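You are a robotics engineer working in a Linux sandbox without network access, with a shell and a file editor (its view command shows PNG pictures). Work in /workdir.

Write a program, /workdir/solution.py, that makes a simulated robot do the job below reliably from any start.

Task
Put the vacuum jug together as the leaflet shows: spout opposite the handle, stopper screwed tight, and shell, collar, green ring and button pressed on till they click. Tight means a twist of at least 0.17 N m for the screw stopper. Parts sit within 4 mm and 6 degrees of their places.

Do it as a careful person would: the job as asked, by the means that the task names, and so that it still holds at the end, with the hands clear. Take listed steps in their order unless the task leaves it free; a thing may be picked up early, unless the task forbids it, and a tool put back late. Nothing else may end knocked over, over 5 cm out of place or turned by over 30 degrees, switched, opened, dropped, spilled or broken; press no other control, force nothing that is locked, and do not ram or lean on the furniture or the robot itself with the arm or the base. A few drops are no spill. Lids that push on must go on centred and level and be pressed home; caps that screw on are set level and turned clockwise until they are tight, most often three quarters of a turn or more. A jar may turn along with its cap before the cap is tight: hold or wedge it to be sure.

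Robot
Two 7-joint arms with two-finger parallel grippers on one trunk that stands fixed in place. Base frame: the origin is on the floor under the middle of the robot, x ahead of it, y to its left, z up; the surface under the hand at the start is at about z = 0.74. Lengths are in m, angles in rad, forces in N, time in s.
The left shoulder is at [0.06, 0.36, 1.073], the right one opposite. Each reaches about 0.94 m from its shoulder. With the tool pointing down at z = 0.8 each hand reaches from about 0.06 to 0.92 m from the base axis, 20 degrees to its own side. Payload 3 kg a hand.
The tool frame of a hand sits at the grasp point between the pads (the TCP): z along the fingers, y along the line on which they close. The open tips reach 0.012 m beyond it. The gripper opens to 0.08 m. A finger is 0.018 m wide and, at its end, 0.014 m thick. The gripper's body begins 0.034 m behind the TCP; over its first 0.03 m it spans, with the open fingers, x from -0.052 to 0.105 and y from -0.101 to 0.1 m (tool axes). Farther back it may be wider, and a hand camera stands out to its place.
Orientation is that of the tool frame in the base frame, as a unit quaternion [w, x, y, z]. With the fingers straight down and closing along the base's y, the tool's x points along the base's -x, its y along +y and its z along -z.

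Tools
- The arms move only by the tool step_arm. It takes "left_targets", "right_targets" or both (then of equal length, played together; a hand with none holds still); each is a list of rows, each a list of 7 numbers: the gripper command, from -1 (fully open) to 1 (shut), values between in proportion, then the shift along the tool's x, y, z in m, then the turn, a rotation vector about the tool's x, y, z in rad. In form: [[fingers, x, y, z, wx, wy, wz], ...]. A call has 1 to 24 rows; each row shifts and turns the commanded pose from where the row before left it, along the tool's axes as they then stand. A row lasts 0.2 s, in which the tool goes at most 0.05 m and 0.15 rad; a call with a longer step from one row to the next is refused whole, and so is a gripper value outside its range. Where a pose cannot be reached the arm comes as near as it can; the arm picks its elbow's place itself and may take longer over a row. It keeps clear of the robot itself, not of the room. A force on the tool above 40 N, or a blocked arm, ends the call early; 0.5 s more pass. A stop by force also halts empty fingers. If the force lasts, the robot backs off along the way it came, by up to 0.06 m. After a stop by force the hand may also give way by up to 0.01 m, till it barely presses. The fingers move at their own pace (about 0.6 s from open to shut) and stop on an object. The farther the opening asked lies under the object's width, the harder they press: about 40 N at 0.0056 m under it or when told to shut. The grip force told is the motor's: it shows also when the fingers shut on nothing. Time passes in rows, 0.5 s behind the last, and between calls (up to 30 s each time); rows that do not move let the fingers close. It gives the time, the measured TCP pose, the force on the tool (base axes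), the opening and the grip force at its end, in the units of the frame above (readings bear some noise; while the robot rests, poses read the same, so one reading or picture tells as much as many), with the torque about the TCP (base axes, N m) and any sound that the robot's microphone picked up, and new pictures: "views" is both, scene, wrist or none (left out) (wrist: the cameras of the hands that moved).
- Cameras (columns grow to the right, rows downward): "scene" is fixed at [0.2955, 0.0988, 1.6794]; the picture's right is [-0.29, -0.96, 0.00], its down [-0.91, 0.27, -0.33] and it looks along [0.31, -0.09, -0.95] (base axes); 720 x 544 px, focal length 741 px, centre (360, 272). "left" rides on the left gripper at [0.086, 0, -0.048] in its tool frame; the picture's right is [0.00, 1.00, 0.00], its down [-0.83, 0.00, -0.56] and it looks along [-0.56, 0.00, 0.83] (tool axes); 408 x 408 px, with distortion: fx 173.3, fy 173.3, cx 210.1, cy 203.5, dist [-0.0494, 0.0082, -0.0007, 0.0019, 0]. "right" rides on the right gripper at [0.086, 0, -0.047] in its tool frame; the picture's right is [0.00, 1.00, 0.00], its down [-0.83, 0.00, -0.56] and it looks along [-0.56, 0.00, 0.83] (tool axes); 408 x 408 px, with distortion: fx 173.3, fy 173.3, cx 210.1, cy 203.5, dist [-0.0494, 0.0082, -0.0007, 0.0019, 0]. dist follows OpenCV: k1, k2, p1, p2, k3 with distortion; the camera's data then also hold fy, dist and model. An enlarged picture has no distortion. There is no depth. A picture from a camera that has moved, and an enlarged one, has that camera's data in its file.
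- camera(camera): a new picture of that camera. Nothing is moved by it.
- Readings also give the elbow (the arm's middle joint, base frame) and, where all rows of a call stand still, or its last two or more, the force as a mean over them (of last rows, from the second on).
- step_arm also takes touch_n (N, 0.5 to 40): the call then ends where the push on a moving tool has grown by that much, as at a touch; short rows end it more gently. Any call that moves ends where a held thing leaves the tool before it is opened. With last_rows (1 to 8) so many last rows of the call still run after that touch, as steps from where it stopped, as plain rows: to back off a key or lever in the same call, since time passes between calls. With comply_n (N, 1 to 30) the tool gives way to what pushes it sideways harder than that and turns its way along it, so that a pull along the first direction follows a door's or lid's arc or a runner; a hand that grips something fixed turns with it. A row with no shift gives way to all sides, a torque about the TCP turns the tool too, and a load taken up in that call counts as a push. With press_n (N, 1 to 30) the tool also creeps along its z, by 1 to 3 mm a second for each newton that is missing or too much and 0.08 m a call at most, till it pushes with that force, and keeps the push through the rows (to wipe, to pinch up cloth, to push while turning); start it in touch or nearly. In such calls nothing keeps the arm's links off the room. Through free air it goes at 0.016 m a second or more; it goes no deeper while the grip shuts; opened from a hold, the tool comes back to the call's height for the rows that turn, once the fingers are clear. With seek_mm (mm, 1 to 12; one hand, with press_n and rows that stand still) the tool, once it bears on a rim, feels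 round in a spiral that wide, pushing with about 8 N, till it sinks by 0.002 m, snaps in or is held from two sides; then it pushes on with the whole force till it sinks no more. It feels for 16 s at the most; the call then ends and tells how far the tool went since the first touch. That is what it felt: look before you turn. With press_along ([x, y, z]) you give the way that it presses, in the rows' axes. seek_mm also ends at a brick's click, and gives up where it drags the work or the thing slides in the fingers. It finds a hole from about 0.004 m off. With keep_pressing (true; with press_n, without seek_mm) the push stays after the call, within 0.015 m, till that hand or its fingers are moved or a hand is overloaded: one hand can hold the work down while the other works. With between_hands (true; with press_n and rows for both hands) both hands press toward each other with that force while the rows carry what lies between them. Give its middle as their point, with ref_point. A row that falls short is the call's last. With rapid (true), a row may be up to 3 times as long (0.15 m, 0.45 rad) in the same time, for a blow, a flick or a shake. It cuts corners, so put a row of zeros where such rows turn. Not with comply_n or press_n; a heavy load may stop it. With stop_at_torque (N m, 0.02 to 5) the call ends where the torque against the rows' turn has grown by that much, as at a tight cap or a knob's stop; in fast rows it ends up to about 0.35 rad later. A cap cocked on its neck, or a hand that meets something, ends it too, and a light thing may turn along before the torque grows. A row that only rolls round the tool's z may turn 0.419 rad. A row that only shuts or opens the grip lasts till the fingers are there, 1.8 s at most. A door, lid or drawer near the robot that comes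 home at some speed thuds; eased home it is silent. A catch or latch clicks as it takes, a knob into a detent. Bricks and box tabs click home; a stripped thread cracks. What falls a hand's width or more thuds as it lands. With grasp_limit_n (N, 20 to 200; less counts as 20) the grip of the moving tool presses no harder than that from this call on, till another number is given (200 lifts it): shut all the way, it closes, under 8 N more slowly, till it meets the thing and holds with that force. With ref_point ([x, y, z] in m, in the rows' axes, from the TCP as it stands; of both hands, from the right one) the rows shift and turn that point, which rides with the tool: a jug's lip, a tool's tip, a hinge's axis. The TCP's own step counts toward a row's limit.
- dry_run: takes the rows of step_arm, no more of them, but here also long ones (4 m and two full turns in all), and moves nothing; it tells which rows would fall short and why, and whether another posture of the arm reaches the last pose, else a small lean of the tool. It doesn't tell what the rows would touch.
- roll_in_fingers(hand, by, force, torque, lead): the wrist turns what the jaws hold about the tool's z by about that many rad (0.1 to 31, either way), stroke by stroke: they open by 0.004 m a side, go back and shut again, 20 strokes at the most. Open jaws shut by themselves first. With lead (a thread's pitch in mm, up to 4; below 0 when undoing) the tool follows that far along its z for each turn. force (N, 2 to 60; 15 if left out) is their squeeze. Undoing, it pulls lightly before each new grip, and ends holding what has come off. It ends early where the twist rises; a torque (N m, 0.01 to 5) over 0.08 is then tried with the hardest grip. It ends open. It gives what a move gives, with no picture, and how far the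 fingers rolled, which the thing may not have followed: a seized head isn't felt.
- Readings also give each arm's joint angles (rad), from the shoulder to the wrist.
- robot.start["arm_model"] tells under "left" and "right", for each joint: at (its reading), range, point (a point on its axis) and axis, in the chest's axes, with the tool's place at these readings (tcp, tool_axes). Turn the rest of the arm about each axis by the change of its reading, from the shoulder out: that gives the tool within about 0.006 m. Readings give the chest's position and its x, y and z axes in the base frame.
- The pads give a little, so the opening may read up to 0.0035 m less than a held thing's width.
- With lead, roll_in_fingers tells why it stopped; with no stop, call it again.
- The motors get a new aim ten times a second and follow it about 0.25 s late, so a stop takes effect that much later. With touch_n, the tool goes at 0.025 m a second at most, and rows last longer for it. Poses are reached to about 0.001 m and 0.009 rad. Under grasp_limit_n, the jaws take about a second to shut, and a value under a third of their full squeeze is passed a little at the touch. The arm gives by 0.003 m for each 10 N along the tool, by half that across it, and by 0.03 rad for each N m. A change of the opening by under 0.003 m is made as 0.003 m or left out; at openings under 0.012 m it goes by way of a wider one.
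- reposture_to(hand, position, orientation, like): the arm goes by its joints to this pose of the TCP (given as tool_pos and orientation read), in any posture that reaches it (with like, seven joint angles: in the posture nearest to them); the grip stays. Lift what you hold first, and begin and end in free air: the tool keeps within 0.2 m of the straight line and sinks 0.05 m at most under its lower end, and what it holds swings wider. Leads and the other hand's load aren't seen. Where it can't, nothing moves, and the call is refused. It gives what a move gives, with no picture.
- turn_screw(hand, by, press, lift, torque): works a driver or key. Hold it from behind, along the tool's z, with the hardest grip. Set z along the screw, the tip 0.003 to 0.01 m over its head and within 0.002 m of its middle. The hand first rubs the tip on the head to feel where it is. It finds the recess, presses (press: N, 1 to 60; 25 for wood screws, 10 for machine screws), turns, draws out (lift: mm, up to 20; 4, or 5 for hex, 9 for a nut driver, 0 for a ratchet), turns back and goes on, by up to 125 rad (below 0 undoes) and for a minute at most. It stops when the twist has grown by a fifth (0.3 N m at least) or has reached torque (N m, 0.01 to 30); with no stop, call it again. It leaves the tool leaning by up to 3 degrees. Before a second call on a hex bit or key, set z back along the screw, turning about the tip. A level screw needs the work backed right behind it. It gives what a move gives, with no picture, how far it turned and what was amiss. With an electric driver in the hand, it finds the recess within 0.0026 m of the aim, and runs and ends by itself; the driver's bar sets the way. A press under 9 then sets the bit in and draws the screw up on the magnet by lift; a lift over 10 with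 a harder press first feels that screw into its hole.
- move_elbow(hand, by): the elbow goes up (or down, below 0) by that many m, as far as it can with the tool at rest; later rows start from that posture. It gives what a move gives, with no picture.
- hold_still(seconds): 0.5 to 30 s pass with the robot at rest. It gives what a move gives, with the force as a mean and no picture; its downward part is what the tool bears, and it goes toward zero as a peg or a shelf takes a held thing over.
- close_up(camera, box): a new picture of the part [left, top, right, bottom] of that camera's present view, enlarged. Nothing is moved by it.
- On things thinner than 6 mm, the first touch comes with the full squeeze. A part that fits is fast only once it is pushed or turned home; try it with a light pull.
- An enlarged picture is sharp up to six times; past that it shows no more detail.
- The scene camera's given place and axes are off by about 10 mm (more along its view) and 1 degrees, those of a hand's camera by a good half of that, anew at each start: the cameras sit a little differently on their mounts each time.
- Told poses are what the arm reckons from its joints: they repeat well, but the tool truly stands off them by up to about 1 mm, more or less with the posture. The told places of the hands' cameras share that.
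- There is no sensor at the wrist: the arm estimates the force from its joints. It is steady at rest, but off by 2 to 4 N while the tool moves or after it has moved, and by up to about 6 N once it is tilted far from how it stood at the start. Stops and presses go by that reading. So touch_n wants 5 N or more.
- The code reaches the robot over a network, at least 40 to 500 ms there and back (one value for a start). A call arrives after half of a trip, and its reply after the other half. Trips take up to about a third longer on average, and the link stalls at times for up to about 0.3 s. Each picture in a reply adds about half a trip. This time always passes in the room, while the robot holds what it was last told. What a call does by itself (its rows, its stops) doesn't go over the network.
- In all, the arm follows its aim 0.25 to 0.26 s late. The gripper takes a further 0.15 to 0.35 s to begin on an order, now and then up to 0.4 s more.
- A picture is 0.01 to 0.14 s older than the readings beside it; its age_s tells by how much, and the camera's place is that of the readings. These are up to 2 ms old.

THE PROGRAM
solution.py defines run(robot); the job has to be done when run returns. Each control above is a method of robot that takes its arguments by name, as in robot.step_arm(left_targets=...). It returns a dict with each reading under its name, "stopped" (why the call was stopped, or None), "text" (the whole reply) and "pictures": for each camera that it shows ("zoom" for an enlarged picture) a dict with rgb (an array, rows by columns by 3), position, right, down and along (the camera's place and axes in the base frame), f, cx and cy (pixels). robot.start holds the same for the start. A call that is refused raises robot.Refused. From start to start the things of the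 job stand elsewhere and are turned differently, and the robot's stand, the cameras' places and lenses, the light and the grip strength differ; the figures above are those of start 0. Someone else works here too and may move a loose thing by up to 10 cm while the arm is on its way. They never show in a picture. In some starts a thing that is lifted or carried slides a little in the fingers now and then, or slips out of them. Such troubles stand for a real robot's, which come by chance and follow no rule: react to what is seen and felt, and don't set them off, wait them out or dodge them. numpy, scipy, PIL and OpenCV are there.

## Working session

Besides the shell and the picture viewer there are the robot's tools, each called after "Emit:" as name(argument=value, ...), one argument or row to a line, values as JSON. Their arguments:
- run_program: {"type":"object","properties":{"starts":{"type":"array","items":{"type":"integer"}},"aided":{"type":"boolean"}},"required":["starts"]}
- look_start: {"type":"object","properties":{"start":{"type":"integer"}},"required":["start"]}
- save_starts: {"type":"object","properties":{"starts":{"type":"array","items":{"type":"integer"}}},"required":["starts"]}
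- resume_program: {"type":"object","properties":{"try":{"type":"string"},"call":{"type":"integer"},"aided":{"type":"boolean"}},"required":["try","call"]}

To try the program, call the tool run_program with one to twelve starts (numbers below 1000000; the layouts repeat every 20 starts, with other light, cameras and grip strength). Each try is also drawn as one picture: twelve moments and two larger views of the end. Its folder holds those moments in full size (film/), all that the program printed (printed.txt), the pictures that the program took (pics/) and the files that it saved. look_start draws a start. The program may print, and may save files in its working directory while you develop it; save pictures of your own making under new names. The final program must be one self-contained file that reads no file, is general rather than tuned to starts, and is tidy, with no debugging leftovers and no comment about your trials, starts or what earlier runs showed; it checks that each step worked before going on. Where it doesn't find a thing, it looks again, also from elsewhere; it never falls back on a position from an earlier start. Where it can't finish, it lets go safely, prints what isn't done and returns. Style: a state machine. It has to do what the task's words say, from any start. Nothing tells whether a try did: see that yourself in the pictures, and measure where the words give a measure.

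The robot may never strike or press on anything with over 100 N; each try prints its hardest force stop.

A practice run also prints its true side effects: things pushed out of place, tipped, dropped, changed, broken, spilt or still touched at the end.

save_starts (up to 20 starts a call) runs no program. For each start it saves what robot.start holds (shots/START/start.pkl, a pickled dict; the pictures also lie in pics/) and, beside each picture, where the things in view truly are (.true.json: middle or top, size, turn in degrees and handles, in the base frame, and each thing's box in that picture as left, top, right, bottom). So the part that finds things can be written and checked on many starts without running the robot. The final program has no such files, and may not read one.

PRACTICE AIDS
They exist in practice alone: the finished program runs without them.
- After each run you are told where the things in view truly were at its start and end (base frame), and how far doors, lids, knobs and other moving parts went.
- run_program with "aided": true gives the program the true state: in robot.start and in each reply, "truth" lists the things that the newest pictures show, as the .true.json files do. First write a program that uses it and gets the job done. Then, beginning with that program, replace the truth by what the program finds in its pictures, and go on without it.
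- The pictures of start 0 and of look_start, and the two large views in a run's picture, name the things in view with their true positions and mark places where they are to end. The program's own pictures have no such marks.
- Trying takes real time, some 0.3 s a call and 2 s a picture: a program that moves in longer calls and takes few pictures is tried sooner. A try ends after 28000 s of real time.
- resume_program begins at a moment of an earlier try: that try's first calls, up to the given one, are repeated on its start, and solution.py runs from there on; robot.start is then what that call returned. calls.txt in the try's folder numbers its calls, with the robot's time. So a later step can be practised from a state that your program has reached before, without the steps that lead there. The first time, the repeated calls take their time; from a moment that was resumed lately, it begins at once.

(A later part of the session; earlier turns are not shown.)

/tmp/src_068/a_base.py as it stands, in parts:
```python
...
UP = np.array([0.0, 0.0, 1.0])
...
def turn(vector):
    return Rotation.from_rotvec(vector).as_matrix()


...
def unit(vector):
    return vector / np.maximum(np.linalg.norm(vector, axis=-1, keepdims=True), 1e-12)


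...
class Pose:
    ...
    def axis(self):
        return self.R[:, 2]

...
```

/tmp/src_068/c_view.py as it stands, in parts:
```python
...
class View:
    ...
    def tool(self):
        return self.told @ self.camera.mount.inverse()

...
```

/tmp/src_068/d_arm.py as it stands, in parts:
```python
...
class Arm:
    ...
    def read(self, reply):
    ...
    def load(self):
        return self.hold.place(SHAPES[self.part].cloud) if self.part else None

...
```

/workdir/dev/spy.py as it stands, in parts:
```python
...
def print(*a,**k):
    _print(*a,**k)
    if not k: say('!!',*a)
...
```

```bash
cd /workdir; cat src/g_plan.py; cat src/e_room.py
```

```text
# ---------------------------------------------------------------- planning

# The leaflet's steps in their order.
#   onto:    the part of the jug that this one is aimed at
#   seat:    the height of its base in the finished jug
#   rest:    how far above the seat the hand stops before it presses, screws or lets go
#   entry:   how far above the seat it first meets the jug
#   grasp:   the height of the tool's centre over its base while it is held
#   side:    how far beside its axis that is; the seal is fitted by its wall, so that it stays round
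#   width:   its width there
#   squeeze: the grip's force (N)
#   pusher:  for a part that clicks, the opening at which the fingertips bear on it from above
Step = namedtuple("Step", "onto seat rest entry grasp side width squeeze pusher")
STEPS = {
    "cushion": Step("foot", 0.005, 0.0, 0.006, 0.019, 0.0, 0.0432, 20, None),
    "liner": Step("foot", 0.021, 0.0, 0.013, 0.157, 0.0, 0.044, 40, None),
    "shell": Step("liner", 0.016, 0.001, 0.018, 0.1675, 0.0, 0.052, 200, 0.056),
    "seal": Step("liner", 0.179, 0.0, 0.006, 0.0185, 0.018, 0.0132, 20, None),
    "collar": Step("seal", 0.170, 0.001, 0.023, 0.036, 0.0, 0.06, 200, 0.04),
    "basket": Step("collar", 0.143, 0.0045, 0.075, 0.086, 0.0, 0.008, 20, None),
    "stopper": Step("collar", 0.198, 0.006, 0.028, 0.034, 0.0, 0.0512, 200, None),
    "ring": Step("stopper", 0.234, 0.001, 0.008, 0.0145, 0.0, 0.047, 200, 0.03),
    "button": Step("ring", 0.233, 0.001, 0.009, 0.0245, 0.0, 0.028, 200, 0.0),
}
JUG_BODIES = ("foot", "liner", "shell")
LEANS = (0.0, -0.2, -0.33, -0.42, -0.48, -0.6, -0.7)
TIGHT, SAFE, ROOMY = 0.002, 0.007, 0.016
PAD = 0.006
ARMS_REACH = 0.75

# One arm takes a part, holds it so (its pose in the tool's frame) and brings it to the target:
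#   FIT:   to its seat in the jug
#   ASIDE: upright to a free spot
#   SHIFT: still lying to a spot where it can be swung upright
#   DRAG:  along the table to where it can be picked up
#   HAUL:  with the whole jug under it, away from a part that lies too close
Move = namedtuple("Move", "kind name arm hold target gap")
FIT, ASIDE, SHIFT, DRAG, HAUL = "fit", "aside", "shift", "drag", "haul"


def seat_height(name):
    return STEPS[name].seat if name in STEPS else 0.0


def grasp_height(name, pose):
    if pose.stance == STANDING:
        return STEPS[name].grasp
    return TIPPED[name][min(TIPPED[name], key=lambda tilt: abs(tilt - pose.tilt))]


def grasp_width(kind, name):
    """The seal is held across its middle when it is only moved, since its bore may cling to a finger."""
    return 2 * SHAPES[name].radius if STEPS[name].side and kind != FIT else STEPS[name].width


def approach_opening(kind, name, pose):
    by_wall = STEPS[name].side and kind == FIT
    return grasp_width(kind, name) + (0.018 if pose.stance == LYING else 0.009 if by_wall else 0.012)


def slanted(hold):
    return abs(hold.axis[2]) < 0.99


def grasps(kind, name, pose, lean):
    """The tool poses at which a part can be gripped. One that is to be swung upright is taken at a slant."""
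    cloud, point = pose.place(SHAPES[name].cloud), pose.place(grasp_height(name, pose) * UP)
    floor = cloud[:, 2].min()
    if pose.stance == LYING:
        drawn_back = Pose([0, 0, -PAD * (name not in JUG_BODIES)])
        tools = [tool_down(point, bearing(pose.axis) + (side < 0) * np.pi, side * share * pose.tilt) @ drawn_back
                 for share in ((0.0, 0.2, -0.2) if kind == SHIFT else (0.51, 0.35, 0.67)) for side in (1, -1)]
        tools = [pose.turned(roll) @ pose.inverse() @ tool for roll in {lean, -lean} for tool in tools]
    else:
        yaws, side = angles(36), STEPS[name].side * (kind == FIT)
        if name == "collar" and pose.stance == UPSIDE_DOWN:
            yaws = pose.yaw + np.outer([1.57, 1.22, 1.92], [1, -1]).ravel()
        elif name == "collar":
            yaws = pose.yaw + np.add.outer([0, -0.35, 0.35, -0.7, 0.7], [np.pi, 0]).ravel()
        elif name == "shell":
            yaws = pose.yaw + np.outer([1.57, 2.0, 1.1, 2.5, 3.0], [1, -1]).ravel()
        point[2] = max(point[2] - PAD, floor + 2.5 * MM + PAD * np.cos(lean) + 0.009 * np.sin(abs(lean)))
        askew = Pose(point, turn_between(UP, pose.axis * np.sign(pose.axis[2])))
        tools = [askew @ tool_down(np.zeros(3), yaw, lean) @ Pose([0, y, -PAD]) for yaw in yaws for y in {side, -side}]
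    tips = box_corners([-0.009, 0.009], np.array([-1, 1]) * (approach_opening(kind, name, pose) / 2 + 0.014), [0.012])
    return [tool for tool in tools
            if ((cloud - tool.p) @ tool.axis).min() > -0.032 and tool.place(tips)[:, 2].min() > floor + MM]


def pins(name, pose):
    """The tool poses at which the fingertips can pin a part to the table and drag it, and their opening."""
    if name in JUG_BODIES and pose.stance == LYING:
        radius = SHAPES[name].radius
        return [tool_down(pose.place(0.06 * UP) + (0.66 * radius + 0.012) * UP, bearing(pose.axis) + flip, lean)
                for lean in (0.0, 0.15, -0.15, 0.3, -0.3) for flip in (0, np.pi)], 1.52 * radius
    if name == "collar" and pose.stance != LYING:
        return [tool_down(summit(name, pose) + 0.012 * UP, yaw) for yaw in angles(36)], STEPS[name].pusher
    return [], 0.0


def eased(name, target, hold, by):
    """A pose on the table, tipped by so much that the hand which holds the part leans less."""
    way = unit(np.cross((target @ hold.inverse()).axis, -UP))
    return on_table(name, Pose(target.p, turn(by * way) @ target.R)) if by else target


def any_way_round(pose):
    return [Pose(pose.p, turn_z(yaw) @ pose.R) for yaw in angles(18)]


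class World:
    """What stands where, and which move comes next. A part that is held or lost has no pose."""

    def __init__(self, arms):
        self.arms = arms
        self.parts = {}
        self.fitted = ["foot"]
        self.fixtures = np.zeros((0, 3))
        self.table = None
        self.margin = SAFE

    @property
    def to_do(self):
        return [name for name in STEPS if name not in self.fitted]

    def obstacles(self, *without):
        return np.vstack([self.fixtures, *(pose.place(SHAPES[name].cloud)
                                           for name, pose in self.parts.items() if name not in without)])

    def place_jug(self, point, yaw=None):
        """Notes where the jug's axis is, and perhaps where its spout points."""
        yaw = self.parts.get("shell", Pose()).yaw if yaw is None else yaw
        for name in self.fitted:
            self.parts[name] = upright([point[0], point[1], TABLE_Z + seat_height(name)], yaw)

    def spout_yaw(self):
        """Where the spout is to point. The handle is kept away from what is still to be picked up."""
        if "shell" in self.fitted:
            return self.parts["shell"].yaw
        around = cKDTree(self.obstacles("foot", "cushion", "liner", "shell")[:, :2])
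        return max(angles(24), key=lambda yaw: around.query((self.parts["foot"].p - 0.1 * heading(yaw))[:2])[0])

    def seats(self, name):
        point = self.parts["foot"].p + STEPS[name].seat * UP
        return [upright(point, self.spout_yaw())] if SHAPES[name].rods else any_way_round(Pose(point))

    def spots(self, name, carriers):
        """Free places on the table to which one of these arms can bring a part, the best first."""
        shape, jug = SHAPES[name], self.parts["foot"].p
        origin = self.parts[name].place(shape.middle) if name in self.parts else jug
        spots = self.table.cells[::4, ::4][self.table.room[::4, ::4] > shape.radius + 0.05]

        def distance(point):
            return np.hypot(*(spots - point).T[:2])

        def in_reach(arms):
            return np.any([distance(arm.shoulder) < ARMS_REACH for arm in arms], 0)

        free = cKDTree(self.obstacles(name)[:, :2]).query(spots[:, :2])[0] - shape.radius
        merit = np.minimum(free, 0.1) + np.minimum(distance(jug) - shape.radius, 0.17)
        merit += 0.1 * (in_reach(arm for arm in self.arms if apart(arm.shoulder, jug) < ARMS_REACH) - distance(jug) - distance(origin))
        usable = (free > 0.03) & in_reach(carriers)
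        spots = spots[usable][np.argsort(-merit[usable])]
        for _ in range(12):
            if len(spots):
                yield spots[0]
                spots = spots[distance(spots[0]) > 0.07]

    def destinations(self, move, arm):
        """Where a held part may be set down, the planned place first: the kind of move, targets and least gap."""
        planned = move.kind != FIT and move.target is not None
        if move.kind == FIT:
            yield FIT, self.seats(move.name), 0.0
        if planned:
            yield move.kind, [move.target], SAFE
        for spot in itertools.chain([move.target.p] if planned else [], self.spots(move.name, [arm])):
            yield ASIDE, any_way_round(Pose(spot).at_height(TABLE_Z)), TIGHT
            if move.kind == SHIFT:
                yield SHIFT, any_way_round(Pose(spot, move.target.R).at_height(move.target.p[2])), TIGHT

    def placing(self, kind, name, arm, hold, targets, enough):
        """The move that sets a held part at the best of the targets. A squat part may be let go a little tipped."""
        obstacles, load = self.obstacles(name, *self.fitted * (kind in (FIT, HAUL))), hold.place(SHAPES[name].cloud)
        opening = (arm.width if arm.part == name else grasp_width(kind, name)) + 0.008
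        for by in (0.0, 0.15, 0.3, 0.45) if kind == ASIDE and slanted(hold) and SHAPES[name].height < 0.05 else (0.0,):
            tools = [eased(name, target, hold, by) @ hold.inverse() for target in targets]
            tool, gap = roomiest(arm, tools, opening, obstacles, load, enough)
            if tool:
                break
        return Move(kind, name, arm, hold, tool and tool @ hold, gap)

    def picks(self, kind, name, lean, enough):
        """The ways (arm, hold, gap) to pick a part up, those of the nearer arm first."""
        pose = self.parts[name]
        obstacles = self.obstacles(name, *self.fitted * (apart(pose.p, self.parts["foot"].p) < 0.02))
        tools = grasps(kind, name, pose, lean)
        for arm in sorted(self.arms, key=lambda arm: apart(arm.shoulder, pose.p)):
            for choice in [[tool] for tool in tools] if SHAPES[name].rods or pose.stance == LYING else [tools]:
                tool, gap = roomiest(arm, choice, approach_opening(kind, name, pose), obstacles, None, enough)
                if gap >= self.margin:
                    yield arm, tool.inverse() @ pose, gap

    def transfer(self, kind, name, picks, targets, enough):
        """The roomiest move from one of the picks to one of the targets, or None."""
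        best = None
        for arm, hold, gap in picks:
            if best is None or gap > best.gap:
                move = self.placing(kind, name, arm, hold, targets, min(gap, enough))
                if move.gap >= self.margin and (best is None or move.gap > best.gap):
                    best = move._replace(gap=min(gap, move.gap))
            if best and best.gap >= enough:
                break
        return best

    def lifts(self, kind, name):
        """The ways to pick a part up only to set it down again; the hand leans if it must."""
        return next(filter(None, (list(self.picks(kind, name, lean, ROOMY)) for lean in LEANS)), [])

    def relocations(self, name):
        """The moves that leave a part standing at a free spot. If it is upside down, the other hand sets it there."""
        lifts = self.lifts(ASIDE, name)
        for spot in self.spots(name, {arm for arm, _, _ in lifts}) if lifts else ():
            if self.parts[name].stance == UPSIDE_DOWN:
                arm, hold, gap = max(lifts, key=lambda lift: min(lift[2], ROOMY))
                move = Move(ASIDE, name, arm, hold, upright(spot), gap)
            else:
                move = self.transfer(ASIDE, name, lifts, any_way_round(Pose(spot)), ROOMY)
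            if move:
                yield move

    def shifts(self, name):
        """The moves that lay a lying part where there is room to swing it upright."""
        pose = self.parts[name]
        lifts = self.lifts(SHIFT, name) if pose.stance == LYING else []
        for spot in self.spots(name, {arm for arm, _, _ in lifts}) if lifts else ():
            targets = [target for target in any_way_round(Pose(spot, pose.R).at_height(pose.p[2]))
                       if any(gap >= ROOMY for _, _, gap in self.after(name, target).picks(ASIDE, name, 0.0, ROOMY))]
            move = self.transfer(SHIFT, name, lifts, targets, ROOMY)
            if move:
                yield move

    def slides_freely(self, points, stages, obstacles):
        """Whether these points pass the obstacles and stay on the table while they go through the stages."""
        swept = np.vstack([stage.place(points) for stage in stages])
        around = cKDTree(obstacles[:, :2])
        nearest = min(around.query(points[:, :2])[0].min(), 0.012)
        edge = min(self.table.margin(points).min(), 0.02) - 0.01
        return around.query(swept[:, :2], distance_upper_bound=nearest)[0].min() > 1 and self.table.margin(swept).min() > edge

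    def drags(self, name):
        """The moves that slide and turn a part on the table till it can be picked up, even if it lags behind."""
        pose, obstacles = self.parts[name], self.obstacles(name)
        tools, opening = pins(name, pose)
        starts = [(arm, tool) for tool in tools for arm in self.arms
                  if descent_clearance(arm, tool, opening, obstacles) >= self.margin]
        slides = [np.zeros(3), *(0.07 * heading(way) for way in angles(8))]
        for spin, slide in itertools.product((0.0, 0.7, -0.7, 1.1, -1.1, 1.5, -1.5) * bool(starts), slides):
            pivot = Pose(tools[0].p)
            stages = [Pose(pivot.p + share * slide, turn_z(share * spin)) @ pivot.inverse() for share in (0.35, 0.7, 1)]
            if (not self.slides_freely(pose.place(SHAPES[name].cloud[::3]), stages, obstacles)
                    or not all(any(self.after(name, stage @ pose).picks(ASIDE, name, 0.0, SAFE)) for stage in stages[1:])):
                continue
            for arm, tool in starts:
                if all(descent_clearance(arm, stage @ tool, opening, obstacles) >= self.margin for stage in stages):
                    yield Move(DRAG, name, arm, tool.inverse() @ pose, stages[-1] @ pose, self.margin)
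                    break

    def hauls(self, hindered):
        """The moves that take the jug away from a part, once the shell holds it together."""
        for name in [name for name in ("shell", "collar", "stopper") if name in self.fitted][-1:]:
            pose, lifts = self.parts[name], list(self.picks(HAUL, name, 0.0, ROOMY))
            jug = np.vstack([self.parts[part].place(SHAPES[part].cloud[::3]) for part in ("foot", "shell")])
            for swing in (0.0, 0.5, -0.5, 1.0, -1.0, 1.4, -1.4):
                slide = 0.1 * heading(bearing(pose.p - self.parts[hindered].p) + swing)
                if self.slides_freely(jug, [Pose(share * slide) for share in (0.25, 0.5, 0.75, 1)], self.obstacles(*self.fitted)):
                    move = self.transfer(HAUL, name, lifts, [Pose(slide) @ pose], ROOMY)
                    if move:
                        yield move

    def advance(self, name, enough):
        """The move that fits a part, or that stands it up so that it can be fitted; else None."""
        if self.parts[name].stance == STANDING:
            return self.transfer(FIT, name, self.picks(FIT, name, 0.0, enough), self.seats(name), enough)
        moves = itertools.islice(self.relocations(name), 4)
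        return next((move for move in moves if self.after(name, move.target).advance(name, self.margin)), None)

    def after(self, name, pose, fitted=False):
        world = copy.copy(self)
        world.parts, world.fitted = {**self.parts, name: pose}, self.fitted + [name] * fitted
        if name in self.fitted:
            world.place_jug(pose.p)
        return world

    def hindrances(self):
        """The steps to come that lack room: 1 if the part can be set aside now, 2 if it can be moved at all, else 3."""
        world, found = self, {}
        for name in self.to_do:
            if not world.advance(name, self.margin):
                found[name] = 1 if self.lifts(ASIDE, name) else 2 if any(self.shifts(name)) or any(self.drags(name)) else 3
            world = world.after(name, world.seats(name)[0], True)
        return found

    def remedy(self, movable):
        """A move that makes room for the steps to come, or None."""
        hindrances = self.hindrances()
        for hindered in hindrances:
            def distance(name):
                return min(apart(self.parts[name].place(SHAPES[name].middle), self.parts[other].p)
                           + 0.05 * (other == "foot") for other in (hindered, "foot"))

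            nearest = sorted(movable, key=lambda name: (name != hindered, distance(name)))[:4]
            for moves in [*map(self.relocations, nearest), self.shifts(hindered), self.drags(hindered), self.hauls(hindered)]:
                for move in itertools.islice(moves, 3):
                    if sum(self.after(move.name, move.target).hindrances().values()) < sum(hindrances.values()):
                        return move
        return None

    def next_move(self):
        for margin in (SAFE, TIGHT):
            self.margin = margin
            move = self.advance(self.to_do[0], ROOMY)
            move = self.remedy(self.to_do[1:] if move else self.to_do) or move
            if move:
                return move
        raise Trouble(f"there is no room to get at the {self.to_do[0]}")

# ---------------------------------------------------------------- keeping clear

HAND_BOXES = [([-0.053, -0.102, -0.16], [0.053, 0.102, -0.034]), ([0.0, -0.035, -0.12], [0.106, 0.035, -0.033])]
WRIST_RADIUS = 0.065
PLATE_OFFSET = 0.08
CAMERA_OFFSET = 0.086
AMPLE = 0.03


def distance_to_segment(points, a, b):
    share = np.clip((points - a) @ (b - a) / ((b - a) @ (b - a)), 0, 1)
    return np.linalg.norm(points - a - share[:, None] * (b - a), axis=1).min()


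def clearance(arm, tool, opening, obstacles, load=None, stray=0.0):
    """The least gap between the arm at this pose and the obstacles (points); none if it touches the table.

    load: the points of a held part, in the tool's frame. stray: how far the forearm may be off its course.
    """
    boxes = HAND_BOXES + [([-0.01, -opening / 2 - 0.017, -0.012], [0.01, opening / 2 + 0.017, 0.012]),
                          ([-0.011, -opening / 2 - 0.028, -0.034], [0.011, opening / 2 + 0.028, -0.012])]
    if load is not None:
        boxes.append((load.min(0), load.max(0)))
    low, high = np.array(boxes).transpose(1, 0, 2)
    middles, halves = (low + high) / 2, (high - low) / 2
    if (tool.place(middles[:2])[:, 2] - halves[:2] @ np.abs(tool.R[2])).min() < TABLE_Z + 2 * MM:
        return 0.0
    gap, local = AMPLE, tool.local(obstacles)
    local = local[np.all((local > low.min(0) - AMPLE) & (local < high.max(0) + AMPLE), axis=1)]
    if len(local):
        gap = min(gap, np.linalg.norm(np.maximum(np.abs(local[:, None] - middles) - halves, 0), axis=2).min())
    elbow, wrist, _ = arm.posture(tool)
    root = tool.p - arm.HAND * tool.axis
    plate = wrist + arm.sign * PLATE_OFFSET * unit(np.cross(wrist - arm.shoulder, UP))
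    tall = obstacles[obstacles[:, 2] > min(root[2], wrist[2]) - WRIST_RADIUS - stray - AMPLE]
    if len(tall):
        links = [(root, wrist), (wrist, elbow), (plate, (plate + elbow) / 2)]
        gap = min(gap, *(distance_to_segment(tall, a, b) - WRIST_RADIUS - stray for a, b in links))
    return float(gap)


def descent_clearance(arm, tool, opening, obstacles, load=None):
    """The least gap on the way down to this pose; below zero if it is out of reach."""
    if not (arm.reaches(tool) and arm.reaches(tool.raised(np.clip(1.1 - tool.p[2], 0, 0.1)))):
        return -1.0
    gap = AMPLE
    for lift in (0.0, 0.03, 0.07, 0.12, 0.18):
        if gap > 0:
            gap = min(gap, clearance(arm, tool.raised(lift), opening, obstacles, load))
    return gap


def roomiest(arm, tools, opening, obstacles, load, enough):
    """The handiest of these tool poses that has enough room, else the one with the most; and its gap.

    Poses come first from which the camera can be brought over the same spot.
    """
    def awkwardness(tool):
        overhead = Pose(tool.p - CAMERA_OFFSET * tool.R[:, 0] + 0.05 * UP, tool.R)
        return abs(arm.posture(tool)[2] + 0.3) + 10 * (not arm.reaches(overhead))

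    best, best_gap = None, 0.0
    for tool in sorted(tools, key=awkwardness):
        gap = descent_clearance(arm, tool, opening, obstacles, load)
        if gap > best_gap:
            best, best_gap = tool, gap
        if gap >= enough:
            break
    return best, best_gap


def vantage(arm, point, yaw, obstacles, back, height):
    """A free tool pose that has the camera so far behind a point and at least so high over it, or None."""
    R = tool_down(point, yaw).R
    for lift in np.arange(height, max(height + 0.1, 0.42), 0.02):
        tool = Pose(point - back * heading(yaw) + lift * UP - R @ arm.camera.mount.p, R)
        if descent_clearance(arm, tool, arm.spread, obstacles, arm.load) > 0.015:
            return tool
    return None


def route(arm, goal, obstacles):
    """The lowest way up and across to over the goal that keeps well clear of everything."""
    best, best_gap, load = None, 0.0, arm.load
    stray = min(0.2 * apart(arm.pose.p, goal.p), 0.04)
    for height in np.arange(min(arm.pose.p[2], goal.p[2]), 1.3, 0.03):
        first, last = (pose.raised(max(height - pose.p[2], 0)) for pose in (arm.pose, goal))
        across = arm.sweep(first, last)
        if not all(arm.reaches(pose, strictly=False) for pose in across):
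            continue
        gap = min(clearance(arm, pose, arm.spread, obstacles, load, stray) for pose in [first, *across])
        if load is not None:
            gap = min(gap, *(pose.place(load)[:, 2].min() - TABLE_Z for pose in [first, *across]))
        if gap > best_gap + 0.002:
            best, best_gap = [first, *across], gap
        if best_gap >= 0.018:
            break
    if best is None:
        arm.barred.append(goal)
        raise Trouble(f"there is no free way for the {arm.side} arm")
    return best
```

```bash
cd /workdir; cat dev/spy.py; ls runs/075_start157; grep -n "" runs/075_start157/log.txt | tail -90 | head -60; python3 - <<'E'
import pickle,numpy as np
J=pickle.load(open('runs/075_start157/joints.pkl','rb'))
np.set_printoptions(precision=3,suppress=True,linewidth=200)
for j in J:
    if 380<=j[0]<=410 and j[1]=='right': print(j[0],np.array(j[2]),np.array(j[3]),np.array(j[4]),np.array(j[5]))
E
sed -n 380,412p runs/075_start157/calls.txt | cut -c1-260
```

```text
# ---------------------------------------------------------------- dev spy
import pickle, time as _time, traceback
np.set_printoptions(suppress=True, precision=2, linewidth=200)
_out=open('log.txt','w')
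def say(*a): print(*a,file=_out,flush=True)
def mm(v): return (np.asarray(v)*1e3).round(1)
class Spy:
    def __init__(s,robot): s.robot=robot;s.start=robot.start;s.n=0;s.Refused=robot.Refused;s.t=0;s.pic=None
    def __getattr__(s,k):
        def call(**a):
            s.n+=1;o=getattr(s.robot,k)(**a);s.t=o.get('t',s.t)
            for h in ('left','right'):
                if k!='dry_run' and (h+'_targets' in a or a.get('hand')==h): _joints.append((s.n,h,o[h+'_tool_pos'],o[h+'_orientation'],o[h+'_elbow'],o[h+'_joint angles']))
            if o.get('pictures'): s.pic=list(o['pictures'].values())[0]
            odd=[l[:230] for l in o['text'].split('\n') if not l.startswith(('left_','right_','left ','right ','chest','t:','stops so far'))]
            if k=='move_elbow': pass
            elif k=='dry_run':
                if 'every row is in reach' not in o['text']: say('      # DRY',s.n,o['text'][:400])
            elif k not in('close_up','camera') and odd:
                h='left' if 'left_targets' in a else 'right';say('      #',s.n,'touch' if 'changed by as much' in odd[0] and len(odd)==1 else [x.replace('; the commanded pose is now the measured one','') for x in odd],'z%.1f F%.1f w%.1f'%(o[h+'_tool_pos'][2]*1e3-740,o[h+'_force'][2],o[h+'_grip_width']*1e3))
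            return o
        return call
_views=[];_q=[];_joints=[]
_view=Arm.view
def view(s,picture):
    v=_view(s,picture);v.idx=len(_views)
    _views.append(dict(pic={k:(cv2.imencode('.jpg',x,[1,97,cv2.IMWRITE_JPEG_SAMPLING_FACTOR,cv2.IMWRITE_JPEG_SAMPLING_FACTOR_444])[1] if k=='rgb' else x) for k,x in picture.items()},hand=s.side,opening=s.opening,call=s.robot.n,
        fix=(s.camera.fix.p,s.camera.fix.R),mount=(s.camera.mount.p,s.camera.mount.R),held=s.part and (s.part,s.hold.p.copy(),s.hold.R)))
    return v
Arm.view=view
_look=Arm.look_at
def look_at(s,shape,pose,margin):
    v=_look(s,shape,pose,margin);_views[-1].update(name=[k for k,x in SHAPES.items() if x.outline is shape.outline][0],zone=shape.zone,pose=(pose.p,pose.R));return v
Arm.look_at=look_at
_fit=fit
def fit(*a,**k):
    r=_fit(*a,**k);_q.append(r[1]);return r
def wrapm(cls,name,before=None,after=None):
    f=getattr(cls,name)
    def g(s,*a,**k):
        del _q[:];b=before and before(s,*a,**k);r=f(s,*a,**k)
        if after: after(s,b,r,*a,**k)
        return r
    g.__name__=name;setattr(cls,name,g)
def qs(n=4): return 'q '+' '.join('%.2f'%x for x in _q[-n:])+' v%d'%(len(_views)-1)
wrapm(Job,'measure',None,lambda s,b,r,sh,g,*a:say('   measure',_views[-1]['name'],r and '%s z%.1f tilt %.3f'%(mm(r.p-g.p),r.p[2]*1e3-740,r.tilt),qs(5)))
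wrapm(Job,'measure_yaw',None,lambda s,b,r,n,g,*a:say('   yaw',n,'%.1f d%.1f'%(np.degrees(r.yaw),np.degrees(wrap(r.yaw-g.yaw))),qs(2)))
wrapm(Job,'measure_hold',lambda s:s.arm.hold,lambda s,b,r:say('   hold',mm(s.arm.hold.place(CLOSE[s.arm.part].middle)-b.place(CLOSE[s.arm.part].middle)),mm(turn_of(s.arm.hold.R@b.R.T)),'w%.1f'%(s.arm.opening*1e3),qs(3)))
wrapm(Job,'line_up',None,lambda s,b,r,g:say('   lined',mm(s.arm.part_pose.p-g.p),mm(s.arm.part_pose.axis-g.axis)[:2]))
_play=Arm.play
def play(s,rows,**o):
    _play(s,rows,**o)
    if o.get('keep_pressing'): _out.write(' %.2f/%.1f/%.0f'%(s.twist,s.pose.p[2]*1e3-740,s.push))
Arm.play=play
wrapm(Arm,'unwind',None,lambda s,b,r:say('   UNWIND',s.side,s.pose.p,np.round(s.joints,2)))
wrapm(Job,'let_go',lambda s:s.robot.n,lambda s,b,r:say('   letgo calls',s.robot.n-b,'w%.1f of %.1f'%(s.arm.opening*1e3,s.arm.width*1e3)))
wrapm(Job,'grip_anew',None,lambda s,b,r,g:say('   regrip w%.1f'%(s.arm.opening*1e3),mm(s.arm.pose.p-g.p)))
wrapm(Job,'push_home',lambda s,m:(s.robot.n,s.arm.pose.p[2]),lambda s,b,r,m:say('   push',s.robot.n-b[0],'dz',mm(s.arm.pose.p[2]-b[1]),s.latched-s.latched_before,'F%.1f'%s.arm.push))
_desc=Arm.descend
def descend(s,d,st):
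    r=_desc(s,d,st);say('   descend',mm(d),'short',mm(r),'F%.1f'%s.push);return r
Arm.descend=descend
_cal=calibrate
def calibrate(cam,views,foot):
    r=_cal(cam,views,foot);say('   cal',mm(cam.fix.p),mm(turn_of(cam.fix.R)),mm(r[0].p),r[1],'of',len(views),qs(len(views)));return r
_fs=find_stance
def find_stance(views,name,middle):
    p,q=_fs(views,name,middle);say('   stance',name,'tilt %.2f q %.2f'%(p.tilt,q),mm(p.place(SHAPES[name].middle)),'yaw %.0f'%np.degrees(p.yaw),'v%d'%(len(_views)-1));return p,q
def pk(x): return (x.p,x.R)
def dump(s):
    w=s.world;m=s.move
    pickle.dump(dict(n=s.robot.n,parts={k:pk(p) for k,p in w.parts.items()},fitted=w.fitted,fixtures=w.fixtures,table=w.table and {k:v for k,v in w.table.__dict__.items() if k!='cells'},arm=s.arms.index(s.arm),
      move=m and (m.name,s.arms.index(m.arm),pk(m.hold),m.target and pk(m.target),m.kind,m.gap),unchecked=s.unchecked,extra=dict(upset=s.upset,troubles=s.troubles,twists=s.twists,latched_before=s.latched_before),heard=[a.heard for a in s.arms],
      arms=[(pk(a.camera.fix),pk(a.camera.mount),a.fingers,a.bias,a.part,pk(a.hold)) for a in s.arms]),open('state_%03d.pkl'%s.robot.n,'wb'))
def enter(name):
    def f(s):
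        m=s.move
        say('%s c%d t%.0f'%(name,s.robot.n,s.robot.t),*([m.name,m.arm.side,'fits' if m.kind==FIT else m.kind+str(m.target.p[:2]),'gap %d'%(m.gap*1e3),'lean %.2f'%np.arccos(np.clip(-m.hold.axis[2],-1,1))] if name in('approach','aim','set_aside') else []))
        if name in('choose','aim'): dump(s)
    return f
for _n in 'survey calibrate locate examine hand_over seek_jug choose approach drag haul carry set_aside aim sleeve insert press screw release inspect recover finish'.split():
    wrapm(Job,_n,enter(_n),(lambda s,b,r:say('   ',' '.join('%s%s%s'%(k[:4],mm(p.place(SHAPES[k].middle)[:2]).round().astype(int),'/'*int(p.tilt>.5)) for k,p in s.world.parts.items()))) if _n=='locate' else None)
_print=print
def print(*a,**k):
    _print(*a,**k)
    if not k: say('!!',*a)
def run(robot):
    r=Spy(robot)
    try: Job(r).run()
    finally:
        import resource;_print('calls',r.n,'MB',resource.getrusage(0).ru_maxrss>>10);pickle.dump(_joints,open('joints.pkl','wb'));pickle.dump(_views,open('views.pkl','wb'))
calls.txt
film
film.png
joints.pkl
log.txt
pics
printed.txt
solution.py
state_059.pkl
state_071.pkl
state_092.pkl
state_103.pkl
state_132.pkl
state_153.pkl
state_166.pkl
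state_203.pkl
state_217.pkl
state_240.pkl
state_279.pkl
state_297.pkl
state_327.pkl
state_338.pkl
state_365.pkl
state_372.pkl
state_399.pkl
views.pkl
125:   hold [-0.   0.5  0.4] [0.6 2.5 0.2] w59.8 q 0.72 0.83 v93
126:carry c296 t571
127:aim c297 t571 collar left fits gap 30 lean 0.01
128:   measure seal [-0.4 -0.2  0.5] z179.5 tilt 0.000 q 0.96 0.96 0.84 0.95 0.84 v95
129:insert c302 t582
130:   hold [-0. -0.  0.] [ 1.4  0.5 -1.3] w59.8 q 0.67 0.56 v96
131:   hold [-0.  0. -0.] [ 0.2 -0.3 -0.3] w59.8 q 0.65 0.57 v97
132:   hold [-0.  0. -0.] [-0.2 -0.1 -0. ] w59.8 q 0.67 0.53 v98
133:   lined [0.3 0.2 0.5] [-4.3 -2.7]
134:      # 309 touch z207.2 F2.8 w59.8
135:   descend 27.6 short 2.1 F5.8
136:press c310 t596
137:      # 318 ['heard: snap'] z205.7 F22.0 w59.8
138:   push 9 dz -1.5 1 F12.8
139:   letgo calls 2 w66.7 of 60.0
140:inspect c321 t611
141:   measure collar [ 0.  -0.1 -3.4] z169.6 tilt 0.008 q 0.77 0.77 0.62 0.76 0.77 v100
142:   yaw shell -34.0 d-0.2 q 0.98 v101
143:   yaw collar -34.7 d-0.8 q 0.72 v102
144:choose c327 t616
145:approach c327 t616 basket left fits gap 30 lean 0.00
146:   measure basket [1.8 1.5 0.1] z0.1 tilt 0.000 q 0.85 0.85 0.83 0.85 0.86 v104
147:   descend 34.4 short -0.2 F1.8
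148:   hold [-0.   0.5 -0.1] [ 1.4 -3.9 -0. ] w7.1 q 0.87 v105
149:carry c337 t636
150:aim c338 t636 basket left fits gap 30 lean 0.01
151:      # 339 ['heard: thud', 'stopped in row 11 (left hand): the held thing left the tool'] z325.4 F1.1 w0.0
152:!! aim: the basket has left the fingers
153:recover c339 t641
154:      # 340 ['heard: thud'] z325.4 F0.6 w0.0
155:survey c341 t644
156:   UNWIND left [0.49 0.23 1.23] [ 0.28 -0.37  0.01  2.07  0.01  1.4  -0.12]
157:locate c365 t690
158:    foot[669 154] cush[669 154] line[669 154] shel[669 154] seal[669 154] coll[669 154] ring[ 557 -243] butt[377 134] stop[408   2] bask[544 -72]/
159:choose c365 t690
160:examine c365 t690
161:   stance basket tilt 1.46 q 0.85 [546.4 -73.1 758.2] yaw -135 v116
162:choose c372 t720
163:approach c372 t720 basket right aside[ 0.56 -0.05] gap 21 lean 0.95
164:   measure basket [-0.1 -0.1  0. ] z13.6 tilt 1.459 q 0.80 0.80 0.57 0.78 0.72 v118
165:   descend 35.4 short -0.2 F0.2
166:   hold [ 2.2 -1.  -1.1] [-8.7 34.5 -6.3] w7.1 q 0.68 v119
167:carry c383 t741
168:set_aside c384 t741 basket right aside[ 0.56 -0.05] gap 30 lean 0.92
169:!! set_aside: the right arm did not get where it was sent
170:recover c388 t756
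171:carry c389 t757
172:set_aside c390 t757 basket right aside[ 0.56 -0.05] gap 30 lean 0.92
173:   hold [-2.5  1.1  3.3] [15.5 24.3  7.6] w7.1 q 0.99 v120
174:   hold [-1.7  0.   1.9] [-2.8 16.  -1.8] w7.1 q 0.90 v121
175:      # 396 touch z73.3 F1.1 w7.1
176:      # 397 touch z73.3 F1.1 w7.1
177:   descend 20.0 short 5.3 F1.1
178:   letgo calls 2 w26.4 of 8.0
179:choose c399 t775
180:examine c399 t775
181:!! examine: the right arm did not get where it was sent
182:recover c400 t777
183:!! recover: the right arm did not get where it was sent
184:recover c403 t782
380 [ 0.527 -0.092  0.766] [ 0.23  -0.37   0.895  0.096] [ 0.317 -0.321  1.27 ] [-0.017  0.696  0.553  2.426  0.356 -0.4   -0.803]
381 [ 0.527 -0.093  0.766] [ 0.23  -0.37   0.895  0.096] [ 0.317 -0.321  1.27 ] [-0.017  0.696  0.555  2.426  0.356 -0.4   -0.803]
382 [ 0.527 -0.092  0.863] [ 0.23  -0.37   0.895  0.096] [ 0.24  -0.326  1.343] [-0.091  0.374  0.649  2.524  0.394 -0.185 -0.719]
385 [ 0.552 -0.059  0.844] [-0.165  0.795  0.533  0.239] [ 0.195 -0.198  1.323] [ 1.075  0.468 -0.529  2.211  1.637  0.518  1.119]
386 [ 0.56  -0.05   0.839] [-0.081  0.883  0.153  0.437] [ 0.081 -0.069  1.221] [ 1.744  0.956 -1.04   2.149  2.852  0.358  1.232]
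387 [ 0.56  -0.05   0.839] [-0.081  0.882  0.154  0.438] [ 0.081 -0.069  1.22 ] [ 1.745  0.96  -1.04   2.15   2.852  0.36   1.232]
388 [ 0.481 -0.1    1.104] [-0.084  0.881  0.153  0.441] [-0.038 -0.256  1.367] [ 2.855  0.524 -2.079  2.564  1.653  0.012  2.072]
389 [ 0.481 -0.1    1.104] [-0.084  0.881  0.153  0.441] [-0.038 -0.256  1.367] [ 2.855  0.524 -2.079  2.564  1.653  0.012  2.072]
391 [ 0.56  -0.049  0.839] [-0.082  0.882  0.153  0.438] [ 0.036 -0.047  1.162] [ 1.887  1.178 -1.136  2.185  2.705  0.447  1.604]
393 [ 0.56  -0.048  0.843] [-0.076  0.889  0.156  0.424] [ 0.043 -0.05   1.175] [ 1.869  1.134 -1.127  2.178  2.63   0.419  1.623]
395 [ 0.561 -0.048  0.828] [-0.071  0.891  0.153  0.421] [ 0.046 -0.047  1.164] [ 1.854  1.162 -1.101  2.155  2.656  0.408  1.623]
396 [ 0.561 -0.048  0.813] [-0.071  0.891  0.153  0.421] [ 0.046 -0.043  1.15 ] [ 1.847  1.206 -1.086  2.142  2.69   0.424  1.628]
397 [ 0.561 -0.048  0.813] [-0.071  0.891  0.154  0.421] [ 0.046 -0.043  1.15 ] [ 1.847  1.204 -1.086  2.142  2.69   0.422  1.625]
398 [ 0.561 -0.048  0.813] [-0.071  0.891  0.153  0.421] [ 0.046 -0.043  1.15 ] [ 1.847  1.204 -1.086  2.142  2.69   0.422  1.625]
399 [ 0.528 -0.06   0.842] [-0.071  0.891  0.154  0.421] [ 0.017 -0.056  1.183] [ 1.958  1.108 -1.141  2.274  2.681  0.414  1.593]
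400 [ 0.554 -0.046  0.875] [ 0.058  0.929 -0.174  0.321] [ 0.179 -0.101  1.233] [ 1.319  0.85  -0.663  1.63   2.866 -0.572  1.485]
401 [ 0.554 -0.047  0.875] [ 0.057  0.929 -0.173  0.321] [ 0.179 -0.101  1.233] [ 1.318  0.848 -0.663  1.63   2.866 -0.572  1.484]
402 [ 0.554 -0.047  0.875] [ 0.058  0.929 -0.173  0.321] [ 0.179 -0.101  1.233] [ 1.318  0.848 -0.663  1.63   2.866 -0.572  1.484]
403 [ 0.554 -0.049  0.893] [ 0.05   0.928 -0.172  0.325] [ 0.174 -0.108  1.247] [ 1.335  0.801 -0.679  1.662  2.847 -0.569  1.484]
404 [ 0.553 -0.049  0.893] [ 0.05   0.928 -0.172  0.325] [ 0.174 -0.108  1.247] [ 1.335  0.801 -0.679  1.662  2.847 -0.569  1.484]
405 [ 0.553 -0.049  0.893] [ 0.05   0.928 -0.172  0.325] [ 0.174 -0.108  1.247] [ 1.335  0.801 -0.679  1.662  2.847 -0.569  1.484]
406 [ 0.553 -0.049  0.903] [ 0.05   0.928 -0.172  0.325] [ 0.173 -0.112  1.253] [ 1.335  0.778 -0.679  1.665  2.84  -0.583  1.477]
407 [ 0.553 -0.049  0.903] [ 0.05   0.928 -0.172  0.325] [ 0.173 -0.112  1.253] [ 1.335  0.78  -0.679  1.665  2.84  -0.583  1.477]
408 [ 0.553 -0.05   0.903] [ 0.046  0.928 -0.174  0.327] [ 0.171 -0.112  1.254] [ 1.34   0.775 -0.684  1.674  2.838 -0.572  1.484]
409 [ 0.553 -0.051  0.914] [ 0.045  0.929 -0.17   0.327] [ 0.17  -0.117  1.262] [ 1.344  0.747 -0.686  1.684  2.826 -0.579  1.47 ]
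410 [ 0.553 -0.051  0.914] [ 0.045  0.929 -0.17   0.327] [ 0.17  -0.117  1.261] [ 1.344  0.747 -0.686  1.684  2.826 -0.579  1.471]
380 736.0 s step_arm
381 737.9 s step_arm
382 740.9 s step_arm
383 741.3 s close_up
384 742.6 s dry_run
385 748.4 s step_arm
386 751.0 s step_arm
387 752.2 s move_elbow
388 755.8 s step_arm
389 757.3 s step_arm
390 757.8 s dry_run
391 760.9 s step_arm
392 761.4 s close_up
393 763.5 s step_arm
394 763.9 s close_up
395 765.9 s step_arm
396 769.5 s step_arm
397 771.3 s step_arm
398 773.0 s step_arm
399 774.7 s step_arm
400 777.4 s step_arm
401 779.0 s step_arm
402 780.4 s step_arm
403 781.9 s step_arm
404 783.5 s step_arm
405 784.8 s step_arm
406 786.0 s step_arm
407 787.6 s step_arm
408 789.2 s step_arm
409 790.3 s step_arm
410 791.9 s step_arm
411 793.5 s step_arm
412 794.9 s step_arm
```

```bash
cd /workdir; python3 - <<'E'
import pickle,numpy as np,glob
J=pickle.load(open('runs/075_start157/joints.pkl','rb'))
np.set_printoptions(precision=3,suppress=True,linewidth=200)
for j in J:
    if (372<=j[0]<=380 or j[0]>410 and j[0]%3==1) and j[1]=='right': print(j[0],np.array(j[2]),np.array(j[3]),np.array(j[4]),np.array(j[5]))
S=pickle.load(open(sorted(glob.glob('shots/*/start.pkl'))[0],'rb'))
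for h in ('left','right'):
    m=S['arm_model'][h]
    print(h,type(m), m.keys() if isinstance(m,dict) else len(m))
    for k,v in m.items():
        if isinstance(v,list) and isinstance(v[0],dict):
            for x in v: print('  ',x)
        else: print(k,v)
E
```

```text
374 [ 0.527 -0.094  0.906] [ 0.233 -0.372  0.893  0.1  ] [ 0.203 -0.334  1.365] [-0.243  0.248  0.805  2.541  0.449 -0.075 -0.745]
375 [ 0.527 -0.094  0.906] [ 0.233 -0.373  0.892  0.1  ] [ 0.203 -0.334  1.365] [-0.241  0.248  0.803  2.541  0.449 -0.075 -0.745]
377 [ 0.526 -0.093  0.837] [ 0.233 -0.373  0.892  0.1  ] [ 0.266 -0.33   1.325] [-0.099  0.471  0.651  2.508  0.398 -0.262 -0.773]
379 [ 0.527 -0.093  0.802] [ 0.23  -0.37   0.895  0.096] [ 0.292 -0.323  1.3  ] [-0.038  0.579  0.588  2.468  0.389 -0.328 -0.789]
380 [ 0.527 -0.092  0.766] [ 0.23  -0.37   0.895  0.096] [ 0.317 -0.321  1.27 ] [-0.017  0.696  0.553  2.426  0.356 -0.4   -0.803]
412 [ 0.552 -0.053  0.93 ] [ 0.04   0.928 -0.167  0.33 ] [ 0.162 -0.12   1.269] [ 1.384  0.726 -0.745  1.7    2.873 -0.574  1.415]
415 [ 0.552 -0.054  0.939] [ 0.037  0.926 -0.168  0.336] [ 0.158 -0.122  1.274] [ 1.401  0.709 -0.761  1.714  2.861 -0.574  1.424]
418 [ 0.551 -0.055  0.947] [ 0.031  0.926 -0.166  0.337] [ 0.156 -0.127  1.281] [ 1.41   0.682 -0.768  1.728  2.848 -0.571  1.421]
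421 [ 0.551 -0.056  0.956] [ 0.03   0.927 -0.161  0.337] [ 0.155 -0.132  1.287] [ 1.412  0.658 -0.77   1.737  2.836 -0.574  1.412]
424 [ 0.551 -0.057  0.965] [ 0.026  0.925 -0.162  0.343] [ 0.151 -0.135  1.291] [ 1.429  0.641 -0.785  1.745  2.824 -0.574  1.421]
427 [ 0.55  -0.058  0.973] [ 0.021  0.925 -0.16   0.344] [ 0.149 -0.14   1.297] [ 1.438  0.616 -0.792  1.758  2.812 -0.571  1.417]
430 [ 0.55  -0.059  0.983] [ 0.017  0.924 -0.161  0.345] [ 0.144 -0.141  1.301] [ 1.47   0.611 -0.845  1.759  2.861 -0.571  1.367]
433 [ 0.55 -0.06  0.99] [ 0.017  0.924 -0.156  0.349] [ 0.141 -0.144  1.304] [ 1.485  0.597 -0.857  1.768  2.845 -0.572  1.368]
436 [ 0.549 -0.062  0.999] [ 0.013  0.923 -0.158  0.35 ] [ 0.139 -0.149  1.309] [ 1.494  0.574 -0.866  1.775  2.836 -0.576  1.368]
439 [ 0.549 -0.063  1.006] [ 0.007  0.923 -0.155  0.352] [ 0.138 -0.154  1.314] [ 1.501  0.552 -0.873  1.784  2.824 -0.574  1.365]
442 [ 0.548 -0.066  1.006] [ 0.009  0.922 -0.159  0.352] [ 0.137 -0.155  1.315] [ 1.504  0.55  -0.878  1.789  2.822 -0.576  1.372]
left <class 'dict'> dict_keys(['at', 'range', 'point', 'axis', 'slides', 'tcp', 'tool_axes'])
at [0.10367, 0.05253, 0.08046, 2.12162, -0.00506, 0.96813, 0.18762]
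range [[-2.86234, 2.86234], [-1.72788, 1.72788], [-2.86234, 2.86234], [0.10472, 3.03687], [-2.86234, 2.86234], [-0.57596, 3.12414], [-3.64774, 2.07694]]
point [[0.06, 0.36, 0.0], [0.06, 0.36, 0.0], [0.0765, 0.3583, 0.3156], [0.1575, 0.3432, 0.3113], [0.5143, 0.2761, 0.1614], [0.5143, 0.2761, 0.1614], [0.6007, 0.2598, 0.0543]]
axis [[0.0, 0.0, -1.0], [0.1035, 0.9946, 0.0], [-0.0522, 0.0054, -0.9986], [0.183, 0.9831, -0.0042], [-0.8092, 0.1531, 0.5672], [0.1859, 0.9826, 0.0], [0.0005, -0.0001, 1.0]]
slides [False, False, False, False, False, False, False]
tcp [0.6006, 0.2598, -0.0457]
tool_axes [[-1.0, -0.0007, 0.0005], [-0.0007, 1.0, 0.0001], [-0.0005, 0.0001, -1.0]]
right <class 'dict'> dict_keys(['at', 'range', 'point', 'axis', 'slides', 'tcp', 'tool_axes'])
at [0.22777, -0.24138, 0.13806, 2.37853, 0.03927, 1.00269, 0.34278]
range [[-2.86234, 2.86234], [-1.72788, 1.72788], [-2.86234, 2.86234], [0.10472, 3.03687], [-2.86234, 2.86234], [-0.57596, 3.12414], [-3.64774, 2.07694]]
point [[0.06, -0.36, 0.0], [0.06, -0.36, 0.0], [-0.0136, -0.3771, 0.3068], [0.0611, -0.3481, 0.3264], [0.4069, -0.222, 0.1892], [0.4069, -0.222, 0.1892], [0.4898, -0.1926, 0.0822]]
axis [[0.0, 0.0, 1.0], [-0.2259, 0.9742, 0.0], [-0.2329, -0.054, 0.971], [-0.3539, 0.9347, -0.0329], [0.7944, 0.2818, -0.5381], [-0.3342, 0.9425, 0.0002], [-0.0002, 0.0001, -1.0]]
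slides [False, False, False, False, False, False, False]
tcp [0.4898, -0.1926, -0.0178]
tool_axes [[-1.0, 0.0021, 0.0002], [0.0021, 1.0, 0.0001], [-0.0002, 0.0001, -1.0]]
```

```bash
cd /workdir; cat dev/mk.py; cat dev/t16.py; cat > dev/t40.py <<'E'
import sys,pickle,glob,numpy as np
exec(open('src/a_base.py').read())
np.set_printoptions(precision=2,suppress=True,linewidth=200)
UA,FA,WO,HAND=0.3266,0.3928,0.088,0.207
def posture(sh,tool):
    root, elbow = tool.p - HAND * tool.axis, sh + UA * UP
    for _ in range(3):
        back = unit(elbow - root - (elbow - root) @ tool.axis * tool.axis)
        wrist = root + WO * back
        span = np.linalg.norm(wrist - sh)
        out = (wrist - sh) / span
        cosine = np.clip((UA ** 2 + span ** 2 - FA ** 2) / (2 * span * UA), -1, 1)
        elbow = sh + UA * (cosine * out + np.sqrt(1 - cosine ** 2) * unit(UP - out[2] * out))
    return elbow,wrist,back
rows=[]
for f in sorted(glob.glob('runs/*/joints.pkl')):
    for n,h,p,q,e,j in pickle.load(open(f,'rb')):
        sh=np.array([.06,.36*(1 if h=='left' else -1),1.073]);w,x,y,z=q
        t=Pose(p,Rotation.from_quat([x,y,z,w]).as_matrix())
        el,wr,back=posture(sh,t)
        hinge=unit(np.cross(wr-sh,UP))
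        fore=turn(-0.21*hinge)@unit(wr-el)   # joint 5 axis
        n6=np.cross(back,t.axis)
        inward=np.cross(fore,hinge)
        # signed bend in the elbow's plane, and sideways
        a=np.arctan2(t.axis@np.cross(fore,hinge),t.axis@fore);b=np.arcsin(t.axis@hinge)
        rows.append((f.split('/')[1],n,h,np.pi-t.tilt,a,b,j[4],j[5],p[2],np.linalg.norm(el-e)))
R=np.array([r[3:] for r in rows]);print(len(R))
down=R[:,0]<0.05
print('down: a vs j6',np.percentile(R[down,1]-R[down,4],[1,10,50,90,99]),'a',np.percentile(R[down,1],[0,.1,1,10,50,90,100]),'j6',np.percentile(R[down,4],[0,.1,1,10]))
bad=(abs(R[:,3])>1.9)|(R[:,4]<-0.25)
import itertools
for k,g in itertools.groupby([r for r,b in zip(rows,bad) if b],key=lambda r:(r[0],r[2],r[1]//30)):
    g=list(g);r=max(g,key=lambda r:abs(r[6]));print(k[:2],g[0][1],g[-1][1],'lean a b j5 j6 z elb',np.array(r[3:]))
E
python3 dev/t40.py
```

```text
import sys,glob,os
src='\n'.join(open(f).read().rstrip('\n')+'\n' for f in sorted(glob.glob('/workdir/src/[a-z]_*.py')) if os.path.basename(f)[0]<=sys.argv[1])
open('/workdir/solution.py','w').write(src+''.join('\n'+open(f).read() for f in sys.argv[2:]))
from harness import *
class FT:
    def __init__(s,P):
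        s.cells=cells(TableMap.AREA,.005);ys=max(p.place(SHAPES[k].middle)[1] for k,p in P.items())+.04;xs=min(p.place(SHAPES[k].middle)[0] for k,p in P.items())-.06
        s.outline=np.array([[xs,-.8],[1.05,ys]]);s.room=s.margin(s.cells)
    margin=TableMap.margin
def world(i):
    r=FakeRobot(i);arms=[Arm(r,'left'),Arm(r,'right')];th=true_things(i)
    W=World(arms);W.parts={NAMES[t['name']]:true_pose(NAMES[t['name']],t) for t in th if t['name'] in NAMES};W.fixtures=true_fixtures(th);W.table=FT(W.parts)
    return W
if __name__=='__main__':
  for i in range(int(sys.argv[1]),20,2):
    W=world(i);out=[];t0=time.time();tm=0
    try:
        while W.to_do and len(out)<20:
            t1=time.time();m=W.next_move();tm=max(tm,time.time()-t1)
            out.append('%s%s%s%d'%(m.name[:4] if (m.kind==FIT) else m.name[:4].upper(),'' if (m.kind==FIT) else str(m.target.p[:2].round(2))+'/'*int(m.hold.axis[2]>-.99)+'@'*(m.kind==DRAG),m.arm.side[0].upper(),m.gap*1e3)+'!'*(W.margin<SAFE))
            W=W.after(m.name,m.target,(m.kind==FIT))
    except Trouble as e: out.append(str(e))
    print(i,' '.join(out),'%.0fs max %.0f'%(time.time()-t0,tm),flush=True)
12798
down: a vs j6 [-0.26 -0.03 -0.    0.    0.  ] a [-0.03  0.01  0.12  0.43  0.88  1.29  1.52] j6 [-0.01  0.01  0.14  0.45]
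('064_start118', 'right') 19 22 lean a b j5 j6 z elb [ 0.22 -0.2  -0.03 -0.29 -0.27  0.77  0.05]
('066_start118', 'right') 20 22 lean a b j5 j6 z elb [ 0.19 -0.18 -0.05 -0.22 -0.25  0.76  0.07]
('067_start126', 'left') 83 84 lean a b j5 j6 z elb [ 1.27 -0.63  0.88  1.9   0.88  0.86  0.05]
('067_start126', 'right') 267 269 lean a b j5 j6 z elb [ 0.81 -0.28 -0.4   2.    0.47  0.9   0.  ]
('067_start126', 'right') 270 270 lean a b j5 j6 z elb [ 0.81 -0.28 -0.41  2.    0.47  0.9   0.  ]
('067_start137', 'left') 70 73 lean a b j5 j6 z elb [ 1.25 -0.74  0.61  2.27  0.82  0.86  0.04]
('068_start140', 'left') 207 209 lean a b j5 j6 z elb [ 0.55 -0.22 -0.03 -2.52  0.17  0.83  0.  ]
('068_start140', 'left') 210 211 lean a b j5 j6 z elb [ 0.55 -0.26 -0.05 -2.6   0.25  0.79  0.01]
('074_start140', 'right') 32 47 lean a b j5 j6 z elb [ 0.94 -0.5   0.23 -2.62  0.5   0.81  0.03]
('075_start157', 'right') 377 387 lean a b j5 j6 z elb [ 0.92 -0.41  0.13  2.85  0.36  0.84  0.27]
('075_start157', 'right') 391 419 lean a b j5 j6 z elb [ 0.68  0.17  0.53  2.87 -0.57  0.93  0.18]
('075_start157', 'right') 420 442 lean a b j5 j6 z elb [ 0.71  0.19  0.51  2.86 -0.57  0.98  0.18]
```

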